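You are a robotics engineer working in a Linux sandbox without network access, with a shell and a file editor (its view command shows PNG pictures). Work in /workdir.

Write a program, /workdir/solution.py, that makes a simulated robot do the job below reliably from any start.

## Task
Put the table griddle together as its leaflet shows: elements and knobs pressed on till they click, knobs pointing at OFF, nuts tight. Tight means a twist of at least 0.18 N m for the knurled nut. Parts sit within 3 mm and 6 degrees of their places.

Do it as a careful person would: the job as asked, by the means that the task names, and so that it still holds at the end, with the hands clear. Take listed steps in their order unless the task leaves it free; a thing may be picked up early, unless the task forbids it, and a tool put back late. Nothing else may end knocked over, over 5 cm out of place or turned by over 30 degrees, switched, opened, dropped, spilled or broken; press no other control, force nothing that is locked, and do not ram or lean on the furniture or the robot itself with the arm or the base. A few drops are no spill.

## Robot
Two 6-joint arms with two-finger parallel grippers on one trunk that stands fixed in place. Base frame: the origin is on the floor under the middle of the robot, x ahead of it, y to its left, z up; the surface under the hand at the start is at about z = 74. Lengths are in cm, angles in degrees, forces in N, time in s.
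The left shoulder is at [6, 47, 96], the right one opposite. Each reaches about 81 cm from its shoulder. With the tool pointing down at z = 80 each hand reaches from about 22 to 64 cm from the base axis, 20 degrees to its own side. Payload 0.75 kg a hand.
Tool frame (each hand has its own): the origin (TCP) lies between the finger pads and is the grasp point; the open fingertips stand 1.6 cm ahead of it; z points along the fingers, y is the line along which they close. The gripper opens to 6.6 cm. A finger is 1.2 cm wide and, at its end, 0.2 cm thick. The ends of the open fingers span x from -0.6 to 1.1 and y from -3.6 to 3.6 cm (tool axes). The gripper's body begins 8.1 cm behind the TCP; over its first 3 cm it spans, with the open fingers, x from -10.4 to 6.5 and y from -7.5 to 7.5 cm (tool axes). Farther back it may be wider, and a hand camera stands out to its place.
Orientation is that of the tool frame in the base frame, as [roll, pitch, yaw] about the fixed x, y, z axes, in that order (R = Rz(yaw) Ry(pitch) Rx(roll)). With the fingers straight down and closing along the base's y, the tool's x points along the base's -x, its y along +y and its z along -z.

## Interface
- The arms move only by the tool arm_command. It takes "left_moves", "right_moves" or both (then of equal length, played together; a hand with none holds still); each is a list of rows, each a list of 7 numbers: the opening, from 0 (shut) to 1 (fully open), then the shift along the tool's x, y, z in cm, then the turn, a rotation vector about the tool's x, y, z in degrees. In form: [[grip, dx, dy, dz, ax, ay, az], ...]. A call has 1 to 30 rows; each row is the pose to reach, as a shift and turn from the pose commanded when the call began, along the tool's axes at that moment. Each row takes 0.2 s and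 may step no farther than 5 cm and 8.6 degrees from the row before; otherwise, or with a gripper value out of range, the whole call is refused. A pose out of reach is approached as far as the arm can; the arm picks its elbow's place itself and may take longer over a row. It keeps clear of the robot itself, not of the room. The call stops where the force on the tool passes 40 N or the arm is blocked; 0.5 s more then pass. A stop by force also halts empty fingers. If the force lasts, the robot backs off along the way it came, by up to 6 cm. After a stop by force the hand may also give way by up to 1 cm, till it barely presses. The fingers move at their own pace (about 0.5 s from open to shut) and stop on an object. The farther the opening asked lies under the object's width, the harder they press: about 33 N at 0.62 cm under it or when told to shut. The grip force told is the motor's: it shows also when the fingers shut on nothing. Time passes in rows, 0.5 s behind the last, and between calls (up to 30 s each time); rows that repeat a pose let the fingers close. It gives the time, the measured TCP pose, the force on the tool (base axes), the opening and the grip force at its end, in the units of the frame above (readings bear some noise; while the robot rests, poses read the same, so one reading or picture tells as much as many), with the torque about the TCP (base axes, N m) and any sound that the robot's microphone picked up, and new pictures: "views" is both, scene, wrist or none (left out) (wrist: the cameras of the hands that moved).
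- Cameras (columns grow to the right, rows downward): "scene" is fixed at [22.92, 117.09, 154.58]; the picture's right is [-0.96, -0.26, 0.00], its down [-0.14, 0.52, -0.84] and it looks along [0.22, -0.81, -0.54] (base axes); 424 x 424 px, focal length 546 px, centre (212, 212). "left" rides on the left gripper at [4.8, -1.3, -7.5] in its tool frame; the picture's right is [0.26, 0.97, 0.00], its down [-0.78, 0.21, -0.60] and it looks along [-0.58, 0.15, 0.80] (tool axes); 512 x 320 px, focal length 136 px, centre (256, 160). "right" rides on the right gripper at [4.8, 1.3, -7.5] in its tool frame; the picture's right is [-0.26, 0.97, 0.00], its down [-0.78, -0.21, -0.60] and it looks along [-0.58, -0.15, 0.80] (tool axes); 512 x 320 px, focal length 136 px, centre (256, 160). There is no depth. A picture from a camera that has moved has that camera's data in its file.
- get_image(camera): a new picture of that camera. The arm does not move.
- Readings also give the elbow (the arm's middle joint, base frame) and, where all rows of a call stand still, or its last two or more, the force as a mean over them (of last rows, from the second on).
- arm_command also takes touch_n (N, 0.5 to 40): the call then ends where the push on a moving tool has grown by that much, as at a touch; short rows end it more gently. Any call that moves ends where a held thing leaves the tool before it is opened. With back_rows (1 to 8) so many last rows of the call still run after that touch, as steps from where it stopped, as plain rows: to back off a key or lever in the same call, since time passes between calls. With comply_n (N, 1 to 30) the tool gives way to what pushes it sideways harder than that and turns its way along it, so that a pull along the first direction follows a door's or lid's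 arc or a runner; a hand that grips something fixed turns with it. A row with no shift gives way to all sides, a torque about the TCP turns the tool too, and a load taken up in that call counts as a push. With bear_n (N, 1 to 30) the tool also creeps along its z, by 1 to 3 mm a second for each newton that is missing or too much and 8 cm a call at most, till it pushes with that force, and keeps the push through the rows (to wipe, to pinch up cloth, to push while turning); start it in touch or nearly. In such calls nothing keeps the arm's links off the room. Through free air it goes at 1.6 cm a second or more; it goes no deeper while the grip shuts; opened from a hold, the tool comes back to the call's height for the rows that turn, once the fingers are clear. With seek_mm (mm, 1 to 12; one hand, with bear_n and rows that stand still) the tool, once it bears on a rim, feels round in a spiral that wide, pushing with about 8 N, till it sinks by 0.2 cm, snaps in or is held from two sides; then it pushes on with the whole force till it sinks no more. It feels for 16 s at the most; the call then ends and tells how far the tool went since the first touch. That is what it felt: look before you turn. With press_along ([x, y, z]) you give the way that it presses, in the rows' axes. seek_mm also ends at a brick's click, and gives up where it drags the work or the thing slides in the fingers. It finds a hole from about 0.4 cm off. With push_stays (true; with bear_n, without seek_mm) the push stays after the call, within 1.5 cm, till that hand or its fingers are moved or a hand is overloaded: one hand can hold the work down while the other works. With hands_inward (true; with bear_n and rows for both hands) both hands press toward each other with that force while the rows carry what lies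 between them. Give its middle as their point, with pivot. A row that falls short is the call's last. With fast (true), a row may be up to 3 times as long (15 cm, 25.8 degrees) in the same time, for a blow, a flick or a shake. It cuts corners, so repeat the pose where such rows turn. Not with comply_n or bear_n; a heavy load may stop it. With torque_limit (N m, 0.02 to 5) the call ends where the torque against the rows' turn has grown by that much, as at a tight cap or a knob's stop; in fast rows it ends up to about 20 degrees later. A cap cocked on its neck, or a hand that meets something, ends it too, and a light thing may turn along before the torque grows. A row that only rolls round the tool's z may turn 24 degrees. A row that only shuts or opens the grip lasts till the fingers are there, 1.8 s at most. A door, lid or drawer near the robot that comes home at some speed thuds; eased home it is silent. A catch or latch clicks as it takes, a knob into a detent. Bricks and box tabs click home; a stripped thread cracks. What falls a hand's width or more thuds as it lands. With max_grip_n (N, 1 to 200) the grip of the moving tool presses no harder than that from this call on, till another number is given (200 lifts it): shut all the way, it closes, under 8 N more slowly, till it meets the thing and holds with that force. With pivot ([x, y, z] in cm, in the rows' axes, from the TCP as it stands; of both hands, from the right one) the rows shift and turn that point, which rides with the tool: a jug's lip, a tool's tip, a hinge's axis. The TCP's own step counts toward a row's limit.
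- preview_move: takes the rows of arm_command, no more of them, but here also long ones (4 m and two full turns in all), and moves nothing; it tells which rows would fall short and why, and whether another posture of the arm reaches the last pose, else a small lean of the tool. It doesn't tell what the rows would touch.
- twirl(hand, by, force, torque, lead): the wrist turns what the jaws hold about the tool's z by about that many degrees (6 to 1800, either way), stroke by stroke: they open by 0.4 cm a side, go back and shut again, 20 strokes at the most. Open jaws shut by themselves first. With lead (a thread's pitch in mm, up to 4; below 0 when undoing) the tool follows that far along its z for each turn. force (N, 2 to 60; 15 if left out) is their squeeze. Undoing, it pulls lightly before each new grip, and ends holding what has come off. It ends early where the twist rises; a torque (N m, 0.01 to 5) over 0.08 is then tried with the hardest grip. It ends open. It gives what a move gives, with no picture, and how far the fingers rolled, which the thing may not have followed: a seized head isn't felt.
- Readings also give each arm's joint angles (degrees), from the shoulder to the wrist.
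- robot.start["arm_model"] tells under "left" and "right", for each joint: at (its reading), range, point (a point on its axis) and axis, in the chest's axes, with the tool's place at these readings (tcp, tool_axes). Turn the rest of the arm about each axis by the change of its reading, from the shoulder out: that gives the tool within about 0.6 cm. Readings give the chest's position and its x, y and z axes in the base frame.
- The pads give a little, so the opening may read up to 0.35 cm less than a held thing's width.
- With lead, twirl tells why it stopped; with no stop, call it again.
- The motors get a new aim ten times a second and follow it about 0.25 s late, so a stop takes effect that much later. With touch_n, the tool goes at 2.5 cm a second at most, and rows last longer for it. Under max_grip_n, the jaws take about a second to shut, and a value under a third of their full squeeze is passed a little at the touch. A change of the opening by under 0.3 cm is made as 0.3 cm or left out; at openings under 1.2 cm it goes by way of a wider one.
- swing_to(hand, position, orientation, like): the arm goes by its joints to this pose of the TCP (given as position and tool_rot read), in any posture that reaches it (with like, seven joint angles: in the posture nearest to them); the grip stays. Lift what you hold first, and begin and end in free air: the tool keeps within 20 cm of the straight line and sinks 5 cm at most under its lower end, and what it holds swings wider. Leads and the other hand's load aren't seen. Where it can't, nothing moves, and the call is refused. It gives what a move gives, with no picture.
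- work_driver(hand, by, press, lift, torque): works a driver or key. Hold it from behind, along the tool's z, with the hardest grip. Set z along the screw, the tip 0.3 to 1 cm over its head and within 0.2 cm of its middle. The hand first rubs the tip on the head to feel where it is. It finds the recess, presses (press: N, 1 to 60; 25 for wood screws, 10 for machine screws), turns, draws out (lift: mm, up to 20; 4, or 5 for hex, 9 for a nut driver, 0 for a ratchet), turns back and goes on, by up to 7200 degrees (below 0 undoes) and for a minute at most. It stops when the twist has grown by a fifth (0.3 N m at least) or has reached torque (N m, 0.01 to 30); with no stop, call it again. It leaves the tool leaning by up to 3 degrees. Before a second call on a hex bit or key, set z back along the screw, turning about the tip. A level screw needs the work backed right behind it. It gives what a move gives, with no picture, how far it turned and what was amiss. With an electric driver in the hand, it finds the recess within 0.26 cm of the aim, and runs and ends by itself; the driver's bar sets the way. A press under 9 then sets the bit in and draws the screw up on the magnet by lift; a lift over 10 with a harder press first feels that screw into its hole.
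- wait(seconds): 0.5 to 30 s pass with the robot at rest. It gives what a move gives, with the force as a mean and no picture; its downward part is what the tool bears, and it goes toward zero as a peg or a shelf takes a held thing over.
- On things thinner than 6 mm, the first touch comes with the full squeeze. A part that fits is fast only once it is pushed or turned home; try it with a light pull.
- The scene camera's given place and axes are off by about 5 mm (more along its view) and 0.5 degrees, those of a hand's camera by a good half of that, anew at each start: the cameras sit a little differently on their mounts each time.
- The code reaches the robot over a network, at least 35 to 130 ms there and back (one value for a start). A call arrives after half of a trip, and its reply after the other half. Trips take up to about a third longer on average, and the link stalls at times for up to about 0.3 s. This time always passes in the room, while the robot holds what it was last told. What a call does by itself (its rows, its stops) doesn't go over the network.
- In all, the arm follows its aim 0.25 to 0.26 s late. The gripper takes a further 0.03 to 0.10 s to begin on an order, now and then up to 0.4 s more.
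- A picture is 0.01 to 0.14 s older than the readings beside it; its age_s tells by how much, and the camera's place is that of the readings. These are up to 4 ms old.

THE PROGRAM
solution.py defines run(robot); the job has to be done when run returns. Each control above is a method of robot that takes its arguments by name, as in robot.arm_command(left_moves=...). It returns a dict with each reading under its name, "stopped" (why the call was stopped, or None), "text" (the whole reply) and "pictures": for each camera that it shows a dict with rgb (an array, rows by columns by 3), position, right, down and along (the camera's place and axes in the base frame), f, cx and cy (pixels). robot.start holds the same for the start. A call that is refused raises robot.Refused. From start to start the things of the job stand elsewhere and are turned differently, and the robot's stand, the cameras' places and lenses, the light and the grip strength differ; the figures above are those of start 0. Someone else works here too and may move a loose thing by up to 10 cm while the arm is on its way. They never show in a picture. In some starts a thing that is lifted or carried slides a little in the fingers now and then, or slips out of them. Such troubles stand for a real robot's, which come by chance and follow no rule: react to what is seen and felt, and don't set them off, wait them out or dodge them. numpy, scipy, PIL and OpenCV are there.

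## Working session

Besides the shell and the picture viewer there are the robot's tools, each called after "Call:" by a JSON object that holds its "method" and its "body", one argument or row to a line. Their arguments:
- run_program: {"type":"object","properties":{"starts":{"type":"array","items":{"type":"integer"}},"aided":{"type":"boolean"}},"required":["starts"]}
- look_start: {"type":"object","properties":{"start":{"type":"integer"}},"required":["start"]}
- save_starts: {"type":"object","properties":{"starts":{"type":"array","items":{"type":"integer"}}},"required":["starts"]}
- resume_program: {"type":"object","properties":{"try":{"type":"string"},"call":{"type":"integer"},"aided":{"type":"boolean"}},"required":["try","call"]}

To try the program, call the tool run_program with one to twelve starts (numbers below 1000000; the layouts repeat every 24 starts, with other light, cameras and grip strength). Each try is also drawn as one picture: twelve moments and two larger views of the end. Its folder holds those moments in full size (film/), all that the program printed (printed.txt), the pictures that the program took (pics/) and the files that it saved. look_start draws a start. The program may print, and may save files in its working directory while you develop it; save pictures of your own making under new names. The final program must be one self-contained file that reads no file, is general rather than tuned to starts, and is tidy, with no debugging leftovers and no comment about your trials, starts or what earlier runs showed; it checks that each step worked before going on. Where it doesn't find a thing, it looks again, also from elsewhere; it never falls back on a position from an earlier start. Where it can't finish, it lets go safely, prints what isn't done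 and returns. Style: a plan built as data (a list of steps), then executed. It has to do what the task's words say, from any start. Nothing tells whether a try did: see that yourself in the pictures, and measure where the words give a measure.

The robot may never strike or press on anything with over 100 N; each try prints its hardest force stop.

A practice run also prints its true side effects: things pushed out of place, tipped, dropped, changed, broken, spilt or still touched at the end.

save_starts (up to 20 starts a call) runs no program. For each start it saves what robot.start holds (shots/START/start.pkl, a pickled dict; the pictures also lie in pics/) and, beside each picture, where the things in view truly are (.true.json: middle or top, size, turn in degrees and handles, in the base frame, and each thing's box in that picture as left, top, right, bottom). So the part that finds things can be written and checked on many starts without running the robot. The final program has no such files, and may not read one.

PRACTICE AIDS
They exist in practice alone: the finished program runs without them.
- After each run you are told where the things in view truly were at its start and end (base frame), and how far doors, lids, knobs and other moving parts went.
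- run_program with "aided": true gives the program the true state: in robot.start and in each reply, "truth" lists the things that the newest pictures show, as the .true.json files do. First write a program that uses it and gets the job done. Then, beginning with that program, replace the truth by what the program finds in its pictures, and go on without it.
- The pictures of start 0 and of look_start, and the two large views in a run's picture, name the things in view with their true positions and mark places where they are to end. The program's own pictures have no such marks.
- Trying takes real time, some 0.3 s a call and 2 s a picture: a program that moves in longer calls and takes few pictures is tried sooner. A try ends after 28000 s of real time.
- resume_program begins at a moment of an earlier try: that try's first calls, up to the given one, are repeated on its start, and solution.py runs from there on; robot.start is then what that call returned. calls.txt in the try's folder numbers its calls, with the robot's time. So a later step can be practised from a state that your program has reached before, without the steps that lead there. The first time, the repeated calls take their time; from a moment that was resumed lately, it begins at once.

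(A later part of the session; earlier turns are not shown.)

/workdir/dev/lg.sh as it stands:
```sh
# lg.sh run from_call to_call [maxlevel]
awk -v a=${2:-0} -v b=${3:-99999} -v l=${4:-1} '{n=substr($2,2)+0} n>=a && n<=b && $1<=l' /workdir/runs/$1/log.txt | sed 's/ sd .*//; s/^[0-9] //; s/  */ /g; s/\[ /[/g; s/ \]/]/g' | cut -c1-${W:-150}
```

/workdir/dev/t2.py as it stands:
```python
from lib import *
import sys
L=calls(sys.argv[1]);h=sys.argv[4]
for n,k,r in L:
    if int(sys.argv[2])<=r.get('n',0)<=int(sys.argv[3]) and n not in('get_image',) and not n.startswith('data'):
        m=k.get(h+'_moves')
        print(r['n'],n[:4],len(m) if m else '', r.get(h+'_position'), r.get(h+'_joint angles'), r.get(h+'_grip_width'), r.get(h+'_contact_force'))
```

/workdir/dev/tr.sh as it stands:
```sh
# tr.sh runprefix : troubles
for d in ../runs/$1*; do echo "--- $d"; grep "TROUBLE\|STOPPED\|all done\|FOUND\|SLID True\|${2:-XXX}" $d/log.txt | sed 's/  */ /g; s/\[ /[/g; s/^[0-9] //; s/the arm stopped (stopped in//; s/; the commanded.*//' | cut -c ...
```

```bash
cd /workdir/dev; W=190 sh lg.sh 035_start69 255 305 2 | head -70
```

```text
[257 438s] rub [-0.03 0.05 0.1 0.07 -0.14 -0.04] [1.8 2.5 9.8]
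[259 443s] sink 3 [-0.04 0.03 0.1 0.05 0.05 0.13] drop 0.16 [-0.3 0.1 13.8]
[264 449s] measure base q 0.71 share 0.42 surprise 0.37 [-0.03 -0.03 -0.02 0.34 -0.26 0.04]
[264 449s] CHECK ceramic rest seated 0.77 astray 0.77 share 0.82 [0.06 -0.02 -0.05] [-0.84 -0.24 0.04] True
[264 449s] == step 3 cpu 62.08
[264 449s] choose 0.41 [(4.1, 'right')]
[264 449s] pick ceramic rest right [70.42 -39.31 74.] lean 24.0 skew 0 [13.17 64.36 44.05 -22.24 52.3 -125.95]
[266 453s] measure ceramic rest q 0.84 share 1.0 surprise 1.24 [0.08 0.01 0.18 0.34 0.01 0.17]
[268 456s] measure ceramic rest q 0.73 share 1.0 surprise 1.41 [0.02 -0. 0.12 0.38 0.08 0.2]
[272 464s] gripped 1.3 of 1.4 [0.1 0.04 -0.19 0.09 -0.14 0.01]
[274 466s] measure ceramic rest q 0.8 share 0.54 surprise 1.67 [-0.05 0.03 0.06 0.97 0.58 0.14]
[277 476s] measure ceramic rest q 0.86 share 0.55 surprise 1.71 [-0.08 0.02 0.08 -0.58 -0. 0.04]
[277 476s] measure base q 0.74 share 0.37 surprise 0.72 [-0.12 -0. 0.07 -0.02 0.12 0.08]
[279 479s] measure ceramic rest q 0.79 share 0.54 surprise 1.56 [-0.07 0.03 0.03 -0.56 -0.58 -0.08]
[279 479s] measure base q 0.77 share 0.26 surprise 0.74 [-0. 0.03 0.07 0.12 0.08 -0.03]
[280 483s] peck 0 offset [0. 0.] at [0.28 0.19 0.29 0.48 -0.28 -0.35] sunk 0.31 of 0.19
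[281 486s] peck 1 offset [-0.08 0.07] at [0.03 0.08 0.24 0.47 -0.2 -0.23] sunk 0.36 of 0.19
[284 493s] rub [0.01 0.07 0.26 0.52 0.09 -0.2] [-0.4 -0.8 9.3]
[286 497s] sink 3 [0.01 0.07 0.23 0.59 0.29 -0.22] drop 0.31 [-0.5 -1.5 15.3]
[291 503s] measure base q 0.73 share 0.46 surprise 0.26 [-0. -0.06 0.07 -0.02 0.1 -0.05]
[291 503s] CHECK ceramic rest seated 0.38 astray 0.86 share 0.85 [0.07 0.05 -0.12] [-24.13 0.49 -0.29] False
[293 508s] measure base q 0.67 share 0.45 surprise 0.56 [0.15 -0.11 -0.06 0.16 -0.37 0.07]
[293 508s] CHECK ceramic rest seated 0.8 astray 0.87 share 0.83 [0.08 0.18 0.05] [-5.53 -1.94 0.17] False
[295 512s] measure base q 0.74 share 0.43 surprise 0.46 [-0.04 0.14 -0.02 0.36 -0.11 0.01]
[295 512s] CHECK ceramic rest seated 0.64 astray 0.65 share 0.84 [0.07 0.2 -0.1] [-4.2 -2.34 -0.3] False
[297 518s] measure base q 0.77 share 0.35 surprise 0.42 [-0.08 -0.15 -0.03 -0.14 -0.09 -0.07]
[297 518s] CHECK ceramic rest seated 0.56 astray 0.62 share 1.0 [0.08 0.16 -0.19] [-5.51 -2.07 -1.09] False
[297 518s] TROUBLE the ceramic rest does not sit right
[301 525s] measure ceramic rest q 0.84 share 0.82 surprise 1.37 [-0.07 -0.01 0.33 -1.75 -1.54 1.6]
[301 525s] measure ceramic rest q 0.77 share 0.86 surprise 1.85 [-0.06 -0.21 -0.06 -1.02 0.61 0.32]
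[301 525s] choose 0.83 [(inf, None), (inf, None)]
[301 525s] STOPPED no grip takes the ceramic rest to its place
```

```bash
cd /workdir/dev; W=170 sh lg.sh 035_start67 560 800 2 | grep -v "peck [0-9]*[1-46-9] " | head -150
```

```text
[560 950s] close look side handle 0.0 [46.73 9.78]
[578 969s] candidates side handle [(0.69, 59.9, -29.2), (0.12, 53.7, 41.5)]
[578 969s] candidates side handle [(0.38, 47.4, -15.6), (0.48, 44.5, 9.2), (0.82, 38.0, 8.2)]
[578 969s] candidates side handle [(0.33, 44.9, 11.6), (0.45, 41.4, 10.8)]
[578 969s] FOUND side handle [37.97 8.15 76.26] 0.03
[578 969s] choose 0.31 [(inf, None), (0.3, 'left')]
[578 969s] pick side handle left [50.28 44.88 74.] lean 12.0 skew 0 [-2.96 43.12 83.49 -0.76 64.49 1.19]
[580 975s] measure side handle q 0.74 share 1.0 surprise 0.54 [-0.12 0.04 0.04 0.16 -0.04 0.12]
[582 977s] measure side handle q 0.77 share 1.0 surprise 0.85 [-0.02 -0.02 0.04 0.28 -0.08 -0.03]
[584 982s] gripped 3.29 of 3.4 [-0.08 0.1 0.06 -0.28 -0.05 -0.17]
[586 984s] measure side handle q 0.82 share 0.85 surprise 0.37 [0.01 -0. -0.02 0.16 0.04 0.11]
[588 989s] measure side handle q 0.77 share 0.85 surprise 0.54 [0.01 0. -0.03 0.44 0.17 -0.02]
[588 989s] measure base q 0.58 share 0.06 surprise 1.07 [-0.01 -0.01 0.14 -0.06 -0.09 0.14]
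[590 992s] measure side handle q 0.8 share 0.85 surprise 1.87 [-0.01 0.05 0.05 1.95 0.94 -0.15]
[590 992s] measure base q 0.54 share 0.04 surprise 0.67 [0.01 0.07 0.06 0.04 -0.04 0.19]
[591 995s] peck 0 offset [0. 0.] at [0.92 -0.05 3.98 -1.71 -1.56 0.2] sunk -1.48 of 0.62
[597 1011s] SLID True 0.42 0.73 2.53 [0.27 0.01 -0.5 1.37 4.35 0.91]
[597 1011s] measure side handle q 0.73 share 0.85 surprise 2.53 [-0.01 0.11 0.74 4.13 1.59 -0.15]
[597 1011s] measure base q 0.75 share 0.04 surprise 1.78 [0.04 -0.05 0.14 0.18 -0.49 -0.1]
[598 1015s] peck 5 offset [0.1 -0.06] at [-0.08 -0.38 3.35 -1.79 -0.95 -0.13] sunk -0.85 of 0.52
[604 1031s] SLID False 0.37 0.84 5.11 [-0.12 0.1 -1.54 3.02 -1.01 0.36]
[604 1031s] measure side handle q 0.37 share 0.8 surprise 4.09 [-0.07 0.38 0.08 1.04 0.14 0.19]
[604 1031s] measure base q 0.78 share 0.03 surprise 0.47 [-0.04 0. 0.05 0.08 0.1 -0.03]
[605 1035s] peck 10 offset [0.07 -0.15] at [0.25 -0.16 3.13 -0.97 -0.39 -0.45] sunk -0.63 of 0.42
[611 1051s] SLID False 0.39 0.84 5.17 [-0.1 0.1 -1.53 3.11 -1.46 0.4]
[611 1051s] measure side handle q 0.39 share 0.81 surprise 4.09 [-0.07 0.38 0.1 1.56 0.12 0.23]
[611 1051s] measure base q 0.83 share 0.04 surprise 1.83 [0.03 0.04 0.13 0.09 -0.38 0.11]
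[612 1054s] peck 15 offset [-0.03 -0.21] at [0.11 -0.34 3.15 -1.49 -0.85 -0.35] sunk -0.65 of 0.32
[616 1068s] TROUBLE the side handle did not go in
[618 1071s] set down side handle [50.25 44.63 74.04] 88.43
[620 1076s] SLID False 0.38 0.63 4.79 [-0.16 0.12 -1.67 1.92 1.06 0.44]
[620 1076s] measure side handle q 0.38 share 0.81 surprise 4.18 [-0.08 0.39 0.05 0.85 0.29 0.31]
[623 1080s] landed [-0.21 -0.11 -0.14]
[628 1085s] measure side handle q 0.8 share 1.0 surprise 0.92 [-0.05 -0.07 0.01 0.63 -0.22 0.72]
[632 1092s] candidates side handle [(0.7, 50.1, 44.4)]
[632 1092s] FOUND side handle [50.09 44.41 74.03] 0.01
[632 1092s] choose 0.32 [(inf, None), (0.4, 'left')]
[632 1092s] pick side handle left [50.09 44.41 74.] lean 12.0 skew 0 [-3.94 30.73 108.46 0.72 27.92 -1.73]
[634 1095s] measure side handle q 0.8 share 1.0 surprise 0.56 [0.02 0. -0.02 0.21 -0.06 -0.07]
[636 1098s] measure side handle q 0.81 share 1.0 surprise 0.43 [-0.01 -0.02 -0.02 0.14 -0.03 0.03]
[639 1105s] gripped 3.29 of 3.4 [-0.02 0. -0.05 0.18 -0.24 0.36]
[641 1107s] measure side handle q 0.8 share 0.84 surprise 0.45 [0.01 -0.02 -0.02 -0.13 -0.11 -0.27]
[643 1112s] measure side handle q 0.76 share 0.85 surprise 0.84 [-0.03 0.01 0.04 0.6 -0.06 -0.1]
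[643 1112s] measure base q 0.92 share 0.04 surprise 0.42 [0. -0.08 0.04 -0.01 -0.05 -0.08]
[645 1115s] measure side handle q 0.83 share 0.85 surprise 0.57 [0.01 0. -0.02 0.64 -0.04 -0.32]
[645 1115s] measure base q 0.9 share 0.04 surprise 0.62 [-0.02 -0.02 0.03 -0.04 -0.01 -0.1]
[646 1119s] peck 0 offset [0. 0.] at [0.25 -0.42 3.19 -0.68 -1.03 -0.43] sunk -0.69 of 0.62
[652 1135s] measure side handle q 0.84 share 0.86 surprise 2.63 [0.01 0.07 0.2 0.87 0.1 -0.19]
[652 1135s] measure base q 0.89 share 0.04 surprise 0.41 [-0.01 -0.03 0.03 0.09 -0.01 0.12]
[653 1138s] peck 5 offset [0.1 -0.06] at [0.12 -0.15 3.26 -0.83 -0.98 -0.53] sunk -0.76 of 0.52
[659 1154s] measure side handle q 0.82 share 0.86 surprise 3.73 [0.01 0.09 0.29 0.91 0.11 -0.21]
[659 1154s] measure base q 0.9 share 0.04 surprise 0.28 [0.03 0.03 -0. -0.03 -0.02 -0.06]
[660 1158s] peck 10 offset [0.07 -0.15] at [0.07 -0.12 3.27 -1.03 -1.04 -0.23] sunk -0.77 of 0.42
[666 1174s] SLID True 0.65 0.79 1.19 [0.25 -0. -0.14 0.88 -0.92 0.]
[666 1174s] measure side handle q 0.79 share 0.84 surprise 1.19 [0. 0.11 0.4 0.85 0.43 -0.32]
[666 1174s] measure base q 0.89 share 0.04 surprise 0.44 [0. 0.05 0.03 -0.03 -0.01 -0.1]
[667 1178s] peck 15 offset [-0.03 -0.21] at [-0.07 -0.11 3.11 -0.77 -0.73 -0.21] sunk -0.61 of 0.32
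[671 1191s] TROUBLE the side handle did not go in
[673 1194s] set down side handle [50.1 44.43 73.98] 89.58
[675 1199s] measure side handle q 0.83 share 0.84 surprise 2.94 [0. 0.07 0.23 0.84 0.15 0.21]
[678 1204s] landed [0.01 0.15 0.]
[683 1208s] measure side handle q 0.8 share 1.0 surprise 0.43 [0.01 0.01 -0. 0.28 -0.19 -0.03]
[687 1216s] candidates side handle [(0.7, 50.1, 44.6)]
[687 1216s] FOUND side handle [50.08 44.58 74.03] 0.01
[687 1216s] choose 0.39 [(inf, None), (0.4, 'left')]
[687 1216s] pick side handle left [50.08 44.58 74.] lean 0.0 skew 0 [-3.44 36. 96.97 -0.51 46.13 -0.59]
[689 1219s] measure side handle q 0.79 share 1.0 surprise 0.92 [0.02 -0. 0.03 0.35 -0.06 -0.12]
[691 1221s] measure side handle q 0.81 share 1.0 surprise 0.69 [-0. -0.02 0.02 0.25 -0.05 -0.04]
[694 1228s] gripped 3.29 of 3.4 [0.02 -0.02 -0.15 -0.05 -0.25 0.16]
[696 1230s] measure side handle q 0.83 share 0.85 surprise 0.37 [0.01 0.01 -0.02 0.11 0.06 -0.08]
[698 1237s] measure side handle q 0.84 share 0.84 surprise 0.73 [0.01 -0.03 -0.05 -0. 0.01 -0.01]
[698 1237s] measure base q 0.75 share 0.18 surprise 0.92 [0. 0.18 0.07 -0.18 0.04 0.04]
[700 1240s] measure side handle q 0.82 share 0.84 surprise 0.79 [0.01 -0.02 -0.06 0.14 0.07 -0.03]
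[700 1240s] measure base q 0.71 share 0.17 surprise 1.07 [0.01 -0.01 0. -0.39 0.09 -0.09]
[701 1244s] peck 0 offset [0. 0.] at [0.22 -0.34 3.26 -0.87 -0.72 0.07] sunk -0.76 of 0.62
[707 1260s] measure side handle q 0.82 share 0.84 surprise 2.13 [0.01 -0.08 0.15 0.31 -0.23 0.02]
[707 1260s] measure base q 0.71 share 0.16 surprise 1.86 [0.03 0.01 -0.03 -0.73 0.01 0.08]
[708 1263s] peck 5 offset [0.1 -0.06] at [0.22 -0.24 3.25 -1.09 -0.92 0.04] sunk -0.75 of 0.52
[714 1279s] measure side handle q 0.81 share 0.85 surprise 3.85 [0.02 -0.12 0.29 0.55 -0.29 -0.18]
[714 1279s] measure base q 0.72 share 0.18 surprise 0.54 [-0.04 0.01 0.04 -0.08 0.1 0.01]
[715 1283s] peck 10 offset [0.07 -0.15] at [0.13 -0.1 3.08 -0.69 -0.79 0.02] sunk -0.58 of 0.42
[721 1299s] measure side handle q 0.81 share 0.83 surprise 4.59 [0.02 -0.15 0.34 0.04 -0.45 -0.35]
[721 1299s] measure base q 0.72 share 0.17 surprise 0.42 [0.02 -0.03 0.02 -0.05 0.11 -0.03]
[722 1303s] peck 15 offset [-0.03 -0.21] at [-0.16 -0.13 3.04 -0.48 -0.38 0.26] sunk -0.54 of 0.32
[726 1316s] TROUBLE the side handle did not go in
[728 1319s] set down side handle [50.11 44.62 74.02] 89.61
[730 1326s] measure side handle q 0.84 share 0.85 surprise 5.67 [0.01 -0.13 0.43 0.56 -0.4 -0.14]
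[736 1332s] landed [-0. -0.05 -0.34]
[741 1338s] measure side handle q 0.8 share 1.0 surprise 0.85 [0.01 -0.02 0.03 0.63 -0.18 -0.02]
[745 1345s] candidates side handle [(0.69, 50.2, 44.6)]
[745 1345s] FOUND side handle [50.17 44.56 74.01] 0.01
[745 1345s] choose 0.58 [(inf, None), (0.6, 'left')]
[745 1345s] pick side handle left [50.17 44.56 74.] lean 12.0 skew 0 [-3.23 42.97 83.78 -1.05 64.33 0.06]
[747 1348s] measure side handle q 0.75 share 1.0 surprise 0.67 [0.06 -0.01 0.05 0.22 -0.08 -0.11]
[749 1350s] measure side handle q 0.8 share 1.0 surprise 0.86 [-0.03 0.02 0.03 0.3 -0.08 -0.]
[752 1358s] gripped 3.29 of 3.4 [-0.01 0.06 -0.09 -0.02 -0.11 0.13]
[754 1360s] measure side handle q 0.82 share 0.83 surprise 0.35 [0.01 -0. -0.01 0.2 0.13 -0.11]
[756 1367s] SLID True 0.62 0.74 1.33 [-0.03 -0.04 0.39 0.42 0.19 0.26]
[756 1367s] measure side handle q 0.74 share 0.87 surprise 1.33 [0. 0.08 -0.52 2.59 0.2 0.04]
[756 1367s] measure base q 0.82 share 0.21 surprise 0.55 [-0.04 0. 0.07 0.01 0.04 0.]
[758 1369s] measure side handle q 0.82 share 0.86 surprise 0.75 [-0. -0. 0.05 0.45 0.17 0.11]
[758 1369s] measure base q 0.81 share 0.2 surprise 0.61 [0. 0.01 0.07 -0.04 0.06 0.06]
[759 1373s] peck 0 offset [0. 0.] at [0.2 -0.44 2.85 -0.73 -0.69 -0.1] sunk -0.35 of 0.62
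[765 1389s] measure side handle q 0.71 share 0.85 surprise 6.7 [0.01 -0.14 0.51 0.23 -0.43 -0.24]
[765 1389s] measure base q 0.79 share 0.18 surprise 0.63 [-0. 0.02 0.07 0.01 0.06 -0.06]
[766 1393s] peck 5 offset [0.1 -0.06] at [0.16 -0.04 2.68 -0.63 -0.65 0.07] sunk -0.18 of 0.52
[772 1409s] measure side handle q 0.71 share 0.87 surprise 7.28 [0.04 -0.15 0.55 -0.12 -0.73 -0.59]
[772 1409s] measure base q 0.8 share 0.19 surprise 0.75 [0.02 -0.03 0.08 0.03 0.09 0.06]
[773 1412s] peck 10 offset [0.07 -0.15] at [-0.05 -0.02 2.66 -0.06 -0.45 0.12] sunk -0.16 of 0.42
[777 1424s] sink 3 [0.12 0.1 -0.21 0.34 0.14 0.56] drop 0.29 [5.4 -4.9 1.8]
[782 1432s] measure base q 0.75 share 0.15 surprise 1.18 [-0.19 -0.05 -0.01 0.09 0.47 -0.02]
[785 1440s] pat 2.5 [-0.02 -0.01 -0.11 0.28 0.09 0.69] [-1.7 1.8 12.9]
[790 1445s] measure base q 0.78 share 0.44 surprise 0.23 [0.04 -0.01 0.06 0.09 0.12 -0.06]
[790 1445s] CHECK side handle seated 0.7 astray 0.74 share 0.36 [0.1 0.01 0.08] [-0.03 -4.76 0.12] True
[790 1445s] == step 13 cpu 105.7
[790 1445s] choose 0.03 [(inf, None), (inf, None)]
[790 1445s] STOPPED no grip takes the side handle to its place
```

```bash
cd /workdir/dev; W=170 sh lg.sh 035_start67 530 562 2 ; python t2.py 035_start67 548 556 left | cut -c1-200; ls ../runs/035_start67/pics | sed -n '1,400p' | grep -E '^(54|55|56|57|58|59)' | grep png | tr '\n' ' '; cat show.py
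```

```text
[530 900s] measure side handle q 0.78 share 1.0 surprise 1.07 [-0.01 -0.01 0.04 0.38 -0.08 -0.12]
[532 904s] gripped 3.29 of 3.4 [0.07 -0.04 0.03 -0.03 0.14 0.24]
[534 906s] measure side handle q 0.83 share 0.85 surprise 0.29 [0.01 -0. -0.01 -0.14 -0.02 0.03]
[535 912s] SAID arm_command stopped in row 23 (left hand): the held thing left the tool; the commanded pose is now the measured one []
[535 912s] TROUBLE the arm stopped (stopped in row 23 (left hand): the held thing left the tool; the commanded pose is now the measured one)
[544 923s] measure side handle q 0.44 share 0.92 surprise 2.87 [-0.37 -0.87 -0.46 0.21 0.35 0.34]
[548 931s] candidates side handle []
[548 931s] candidates side handle [(0.53, 43.0, 12.1), (0.45, 46.7, 9.8)]
[548 931s] candidates side handle [(0.52, 41.4, 11.0)]
[552 938s] close look side handle 0.37 [43.08 11.92]
[556 944s] close look side handle 0.24 [41.57 10.75]
[560 950s] close look side handle 0.0 [46.73 9.78]
549 arm_ 10 [45.0, 9.44, 83.93] [43.7, 44.6, 0.0, 63.5, 0.8, 71.0, -2.3] 1.21 [-4.8, 4.7, 0.2]
551 arm_ 12 [43.8, 14.45, 83.63] [40.1, 26.6, 0.0, 99.8, 2.8, 33.2, 52.9] 1.21 [5.9, -4.2, -2.2]
553 arm_ 12 [43.28, 8.4, 87.51] [45.9, 41.4, 0.0, 62.3, 0.3, 75.6, -2.0] 1.21 [-5.2, 6.1, 0.0]
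555 arm_ 12 [42.35, 13.18, 87.3] [42.3, 22.5, 0.0, 98.4, 2.5, 38.9, 53.1] 1.21 [4.2, -4.7, -1.2]
540_left.png 542_left.png 544_left.png 553_left.png 556_right.png 558_right.png 562_right.png 564_right.png 566_right.png 574_right.png 578_left.png 580_left.png 584_left.png 592_left.png 594_left.png 596_left.png 598_left.png """show.py run n1 n2 ... [run2 n...]: pictures with the fits made in them; env C=x0,y0,x1,y1 S=scale N=cols RAW=1"""
from lib import *
import sys
ims=[];lab=[]
crop=eval(os.environ.get('C','166,50,346,210'));sc=int(os.environ.get('S',3))
for a in sys.argv[1:]:
    if '_' in a: L=calls(a);P={r['n']:r for n,k,r in L if n=='get_image'};continue
    raw=a.endswith('r') or os.environ.get('RAW');n=int(a.rstrip('r'))
    n=min(P,key=lambda m:abs(m-n));pic=Picture(dec(list(P[n]['pictures'].values())[0]))
    fits={k['name']:k['pose'] for nm,k,r in L if nm=='data:fit' and k['n']==n}
    ims.append(draw(pic,[] if raw else [(KINDS[a].shape,b) for a,b in fits.items() if a!='base' or os.environ.get('B')],sc,crop));lab.append(n)
sheet(ims,int(os.environ.get('N',3)),labels=lab)
```

```bash
cd /workdir/dev; RAW=1 C=96,0,416,240 S=2 N=3 python show.py 035_start67 542 544 546 548 550 554 588 643 790; cp /workdir/v/a.png /workdir/v/b.png; RAW=1 N=3 python show.py 035_start69 279 291 293 295 297 301
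```

```text
(no output)
```

View /workdir/v/b.png

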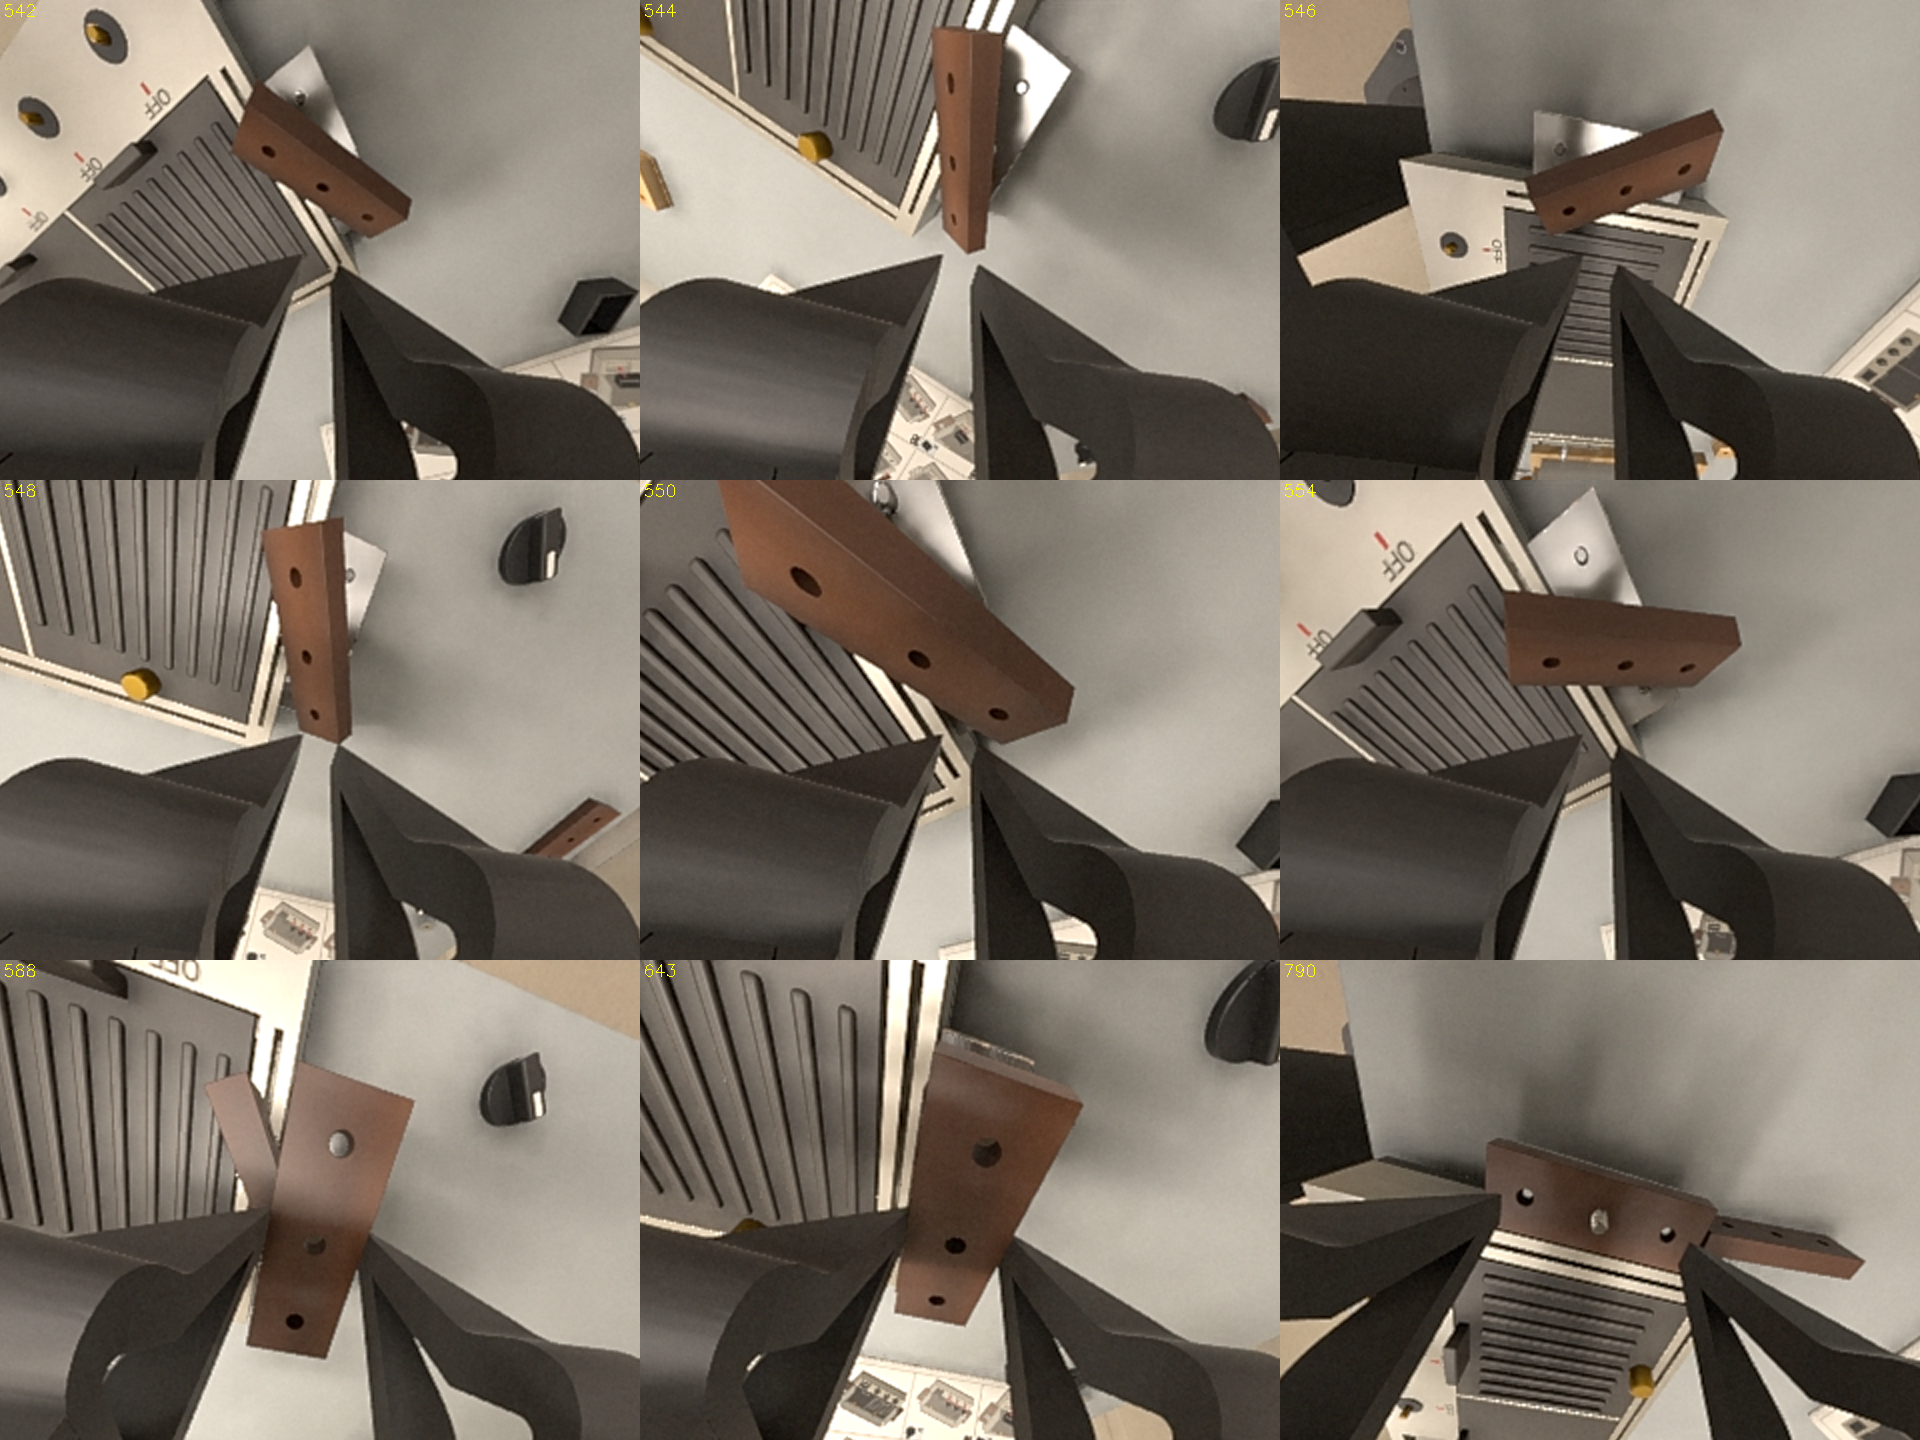

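View /workdir/v/a.png

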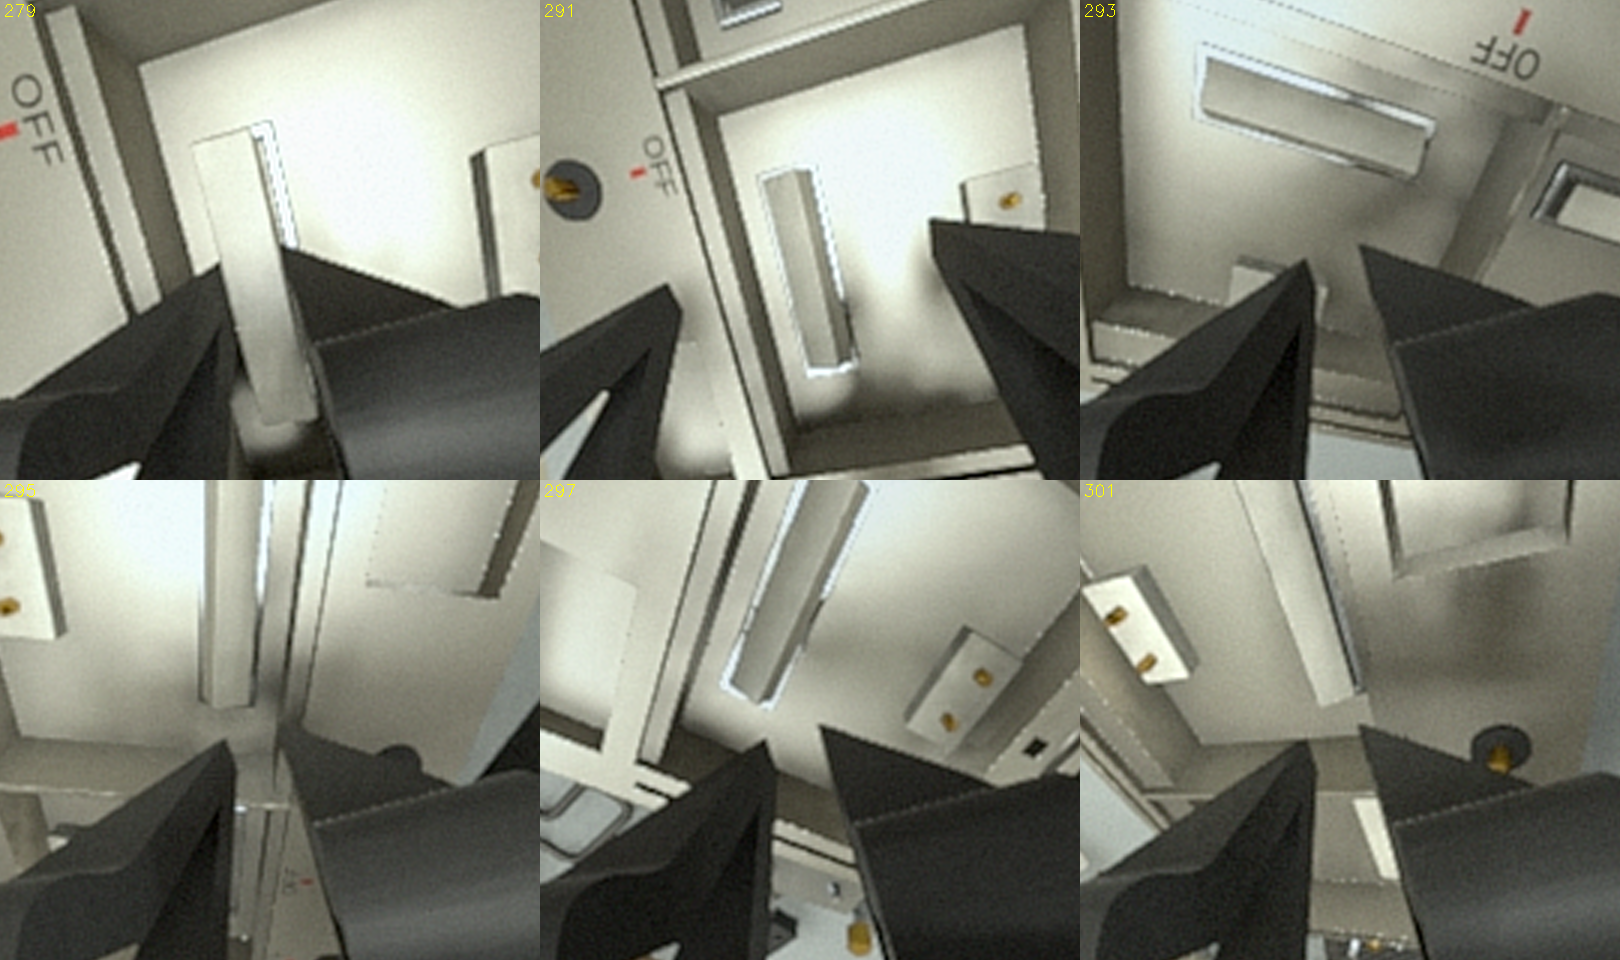

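```bash
cd /workdir/runs; for d in 0[2-3]*_start*; do f=$d/printed.txt; [ -f $d/log.txt ] && f=$d/log.txt; n=$(grep -c "" $f); s=$(grep -B8 "TROUBLE.*\(left the tool\|slipped\)" $f | grep -E "pick |set down|TROUBLE" | sed -e 's/the arm stopped (stopped in//' -e 's/; the commanded.*//' | cut -c1-75 | tr '\n' '|'); e=$(grep -E "all done|STOPPED" $f | cut -c1-70); echo "$d: $e :: $s"; done | cut -c1-330; cat ../dev/lg.sh
```

```text
020_start4:  :: 
021_start4:  :: 
022_start13: 0 [715 1413s] STOPPED the base is not seen where it should be :: 
023_start10: 0 [410 722s] STOPPED it did not work in several tries :: 
023_start16: 0 [459 786s] STOPPED it did not work in several tries :: 
023_start17: 0 [268 493s] STOPPED no grip takes the ceramic rest to its place :: 
023_start2: 0 [642 1133s] STOPPED the knurled nut was not found again :: 
024_start10:  :: 
025_start26: 0 [504 1085s] STOPPED 1.0015151515151517 is not a number from 0 to 1 :: 
025_start40: 0 [542 1354s] STOPPED 1.0015151515151517 is not a number from 0 to 1 :: 
025_start42: 0 [166 297s] STOPPED the lock pin can't be moved out of the base's way :: 
025_start43: 0 [536 927s] STOPPED the ribbed plate was not found again :: 0 [227 395s] TROUBLE  row 8 (right hand): the held thing left the tool|0 [417 745s] TROUBLE  row 6 (left hand): the held thing left the tool|0 [426 756s] pick ribbed plate left [37.27 32.33 73.94] lean 6.0 skew 0 [ -|0 [435 774s] TROUBLE  row 11 (left hand
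026_start44: 0 [446 780s] STOPPED no grip takes the side handle to its place :: 
026_start45: 0 [158 225s] STOPPED not found: knob :: 
026_start46: 0 [685 1214s] STOPPED it did not work in several tries :: 0 [510 947s] TROUBLE  row 15 (left hand): the held thing left the tool|0 [527 974s] TROUBLE  row 6 (left hand): the held thing left the tool|0 [545 999s] TROUBLE  row 5 (left hand): the held thing left the tool|0 [554 1010s] pick knurled nut left [32.31 10.32
026_start47: 0 [439 785s] STOPPED no grip takes the side handle to its place :: 
027_start44: 0 [246 386s] STOPPED the knob was not found again :: 
027_start45:  :: 
027_start46: 0 [700 1360s] STOPPED it did not work in several tries :: 
027_start47: 0 [795 1550s] STOPPED it did not work in several tries :: 
028_start44:  :: 
028_start45: 0 [959 1847s] STOPPED it did not work in several tries :: 
028_start46: 0 [970 1895s] STOPPED it did not work in several tries :: 
028_start47: 0 [434 736s] STOPPED no grip takes the lock pin to its place :: 
029_start48: 0 [721 1302s] STOPPED it did not work in several tries :: 0 [674 1198s] TROUBLE  row 8 (right hand): the held thing left the tool|
029_start49: 0 [1146 2190s] STOPPED the nut does not get tight :: 
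029_start50:  :: 0 [931 1783s] TROUBLE  row 4 (right hand): the held thing left the tool|
029_start51:  :: 
030_start48: 0 [899 1743s] STOPPED the base was not found :: 
030_start49: 0 [1042 2085s] == all done, cpu 134.88 :: 0 [319 547s] pick heating element right [ 34.46 -26.97  74.  ] lean 6.0 ske|0 [328 569s] TROUBLE  row 6 (right hand): the held thing left the tool|
030_start52: 0 [703 1203s] STOPPED the nut does not get tight :: 
030_start59: 0 [912 1864s] STOPPED the base was not found :: 0 [504 937s] pick side handle left [37.36 44.18 74.  ] lean 0.0 skew 0 [ -5|0 [512 953s] TROUBLE  row 7 (left hand): the held thing left the tool|
031_start53: 0 [1094 2030s] STOPPED the arm stopped (stopped in row 1 (left hand):  :: 0 [119 209s] pick heating element right [ 31.68 -33.96  74.  ] lean 6.0 ske|0 [129 229s] TROUBLE  row 8 (right hand): the held thing left the tool|0 [148 265s] TROUBLE  row 4 (right hand): the held thing left the tool|0 [1010 1849s] TROUBLE  r
031_start54: 0 [963 1792s] == all done, cpu 118.38 :: 0 [918 1715s] TROUBLE  row 4 (left hand): the held thing left the tool|
031_start55: 0 [1043 2011s] STOPPED the arm stopped (stopped in row 2 (right hand): :: 
031_start56: 0 [956 1812s] STOPPED the arm stopped (stopped in row 3 (left hand): t :: 0 [918 1732s] TROUBLE  row 4 (left hand): the held thing left the tool|0 [934 1767s] TROUBLE  row 4 (right hand): the held thing left the tool|
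032_start57: 0 [953 1827s] == all done, cpu 103.51 :: 
032_start58: 0 [1214 2339s] == all done, cpu 120.55 :: 0 [738 1316s] set down knurled nut [34.04 -5.65 79.8 ] -65.22|0 [739 1319s] TROUBLE  row 8 (left hand): the held thing left the tool|
032_start60: 0 [1047 1972s] == all done, cpu 125.07 :: 
032_start61: 0 [678 1221s] STOPPED the side handle was not found again :: 
033_start62: 0 [1076 2096s] STOPPED row 1 steps farther than a row can; nothing mov :: 
033_start63: 0 [912 1706s] == all done, cpu 102.39 :: 
033_start64: 0 [971 1806s] == all done, cpu 105.42 :: 
033_start65: 0 [974 1852s] STOPPED row 1 steps farther than a row can; nothing move :: 0 [687 1256s] pick knurled nut left [64.83 35.36 74.  ] lean 18.0 skew 0 [-|0 [695 1272s] TROUBLE  row 7 (left hand): the held thing left the tool|
034_start75: 0 [1210 2316s] == all done, cpu 146.86 :: 0 [868 1626s] pick short guard right [ 47.74 -48.92  74.6 ] lean 0.0 skew 0|0 [876 1645s] TROUBLE  row 7 (right hand): the held thing left the tool|
034_start82: 0 [1035 1926s] == all done, cpu 107.83 :: 
034_start86: 0 [988 1967s] == all done, cpu 103.49 :: 
034_start89: 0 [1058 1935s] == all done, cpu 109.29 :: 
035_start66: 0 [1119 2148s] == all done, cpu 124.47 :: 
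035_start67: 0 [790 1445s] STOPPED no grip takes the side handle to its place :: 0 [525 891s] pick side handle left [36.38 44.64 74.  ] lean 0.0 skew 0 [ -4|0 [535 912s] TROUBLE  row 23 (left hand): the held thing left the tool|
035_start68: 0 [891 1657s] == all done, cpu 102.99 :: 
035_start69: 0 [301 525s] STOPPED no grip takes the ceramic rest to its place :: 
035_start70: 0 [997 1883s] == all done, cpu 104.41 :: 
035_start71: 0 [934 1747s] == all done, cpu 100.39 :: 
035_start72: 0 [1013 1946s] == all done, cpu 106.25 :: 
035_start73: 0 [964 1816s] == all done, cpu 104.35 :: 
# lg.sh run from_call to_call [maxlevel]
awk -v a=${2:-0} -v b=${3:-99999} -v l=${4:-1} '{n=substr($2,2)+0} n>=a && n<=b && $1<=l' /workdir/runs/$1/log.txt | sed 's/ sd .*//; s/^[0-9] //; s/  */ /g; s/\[ /[/g; s/ \]/]/g' | cut -c1-${W:-150}
```

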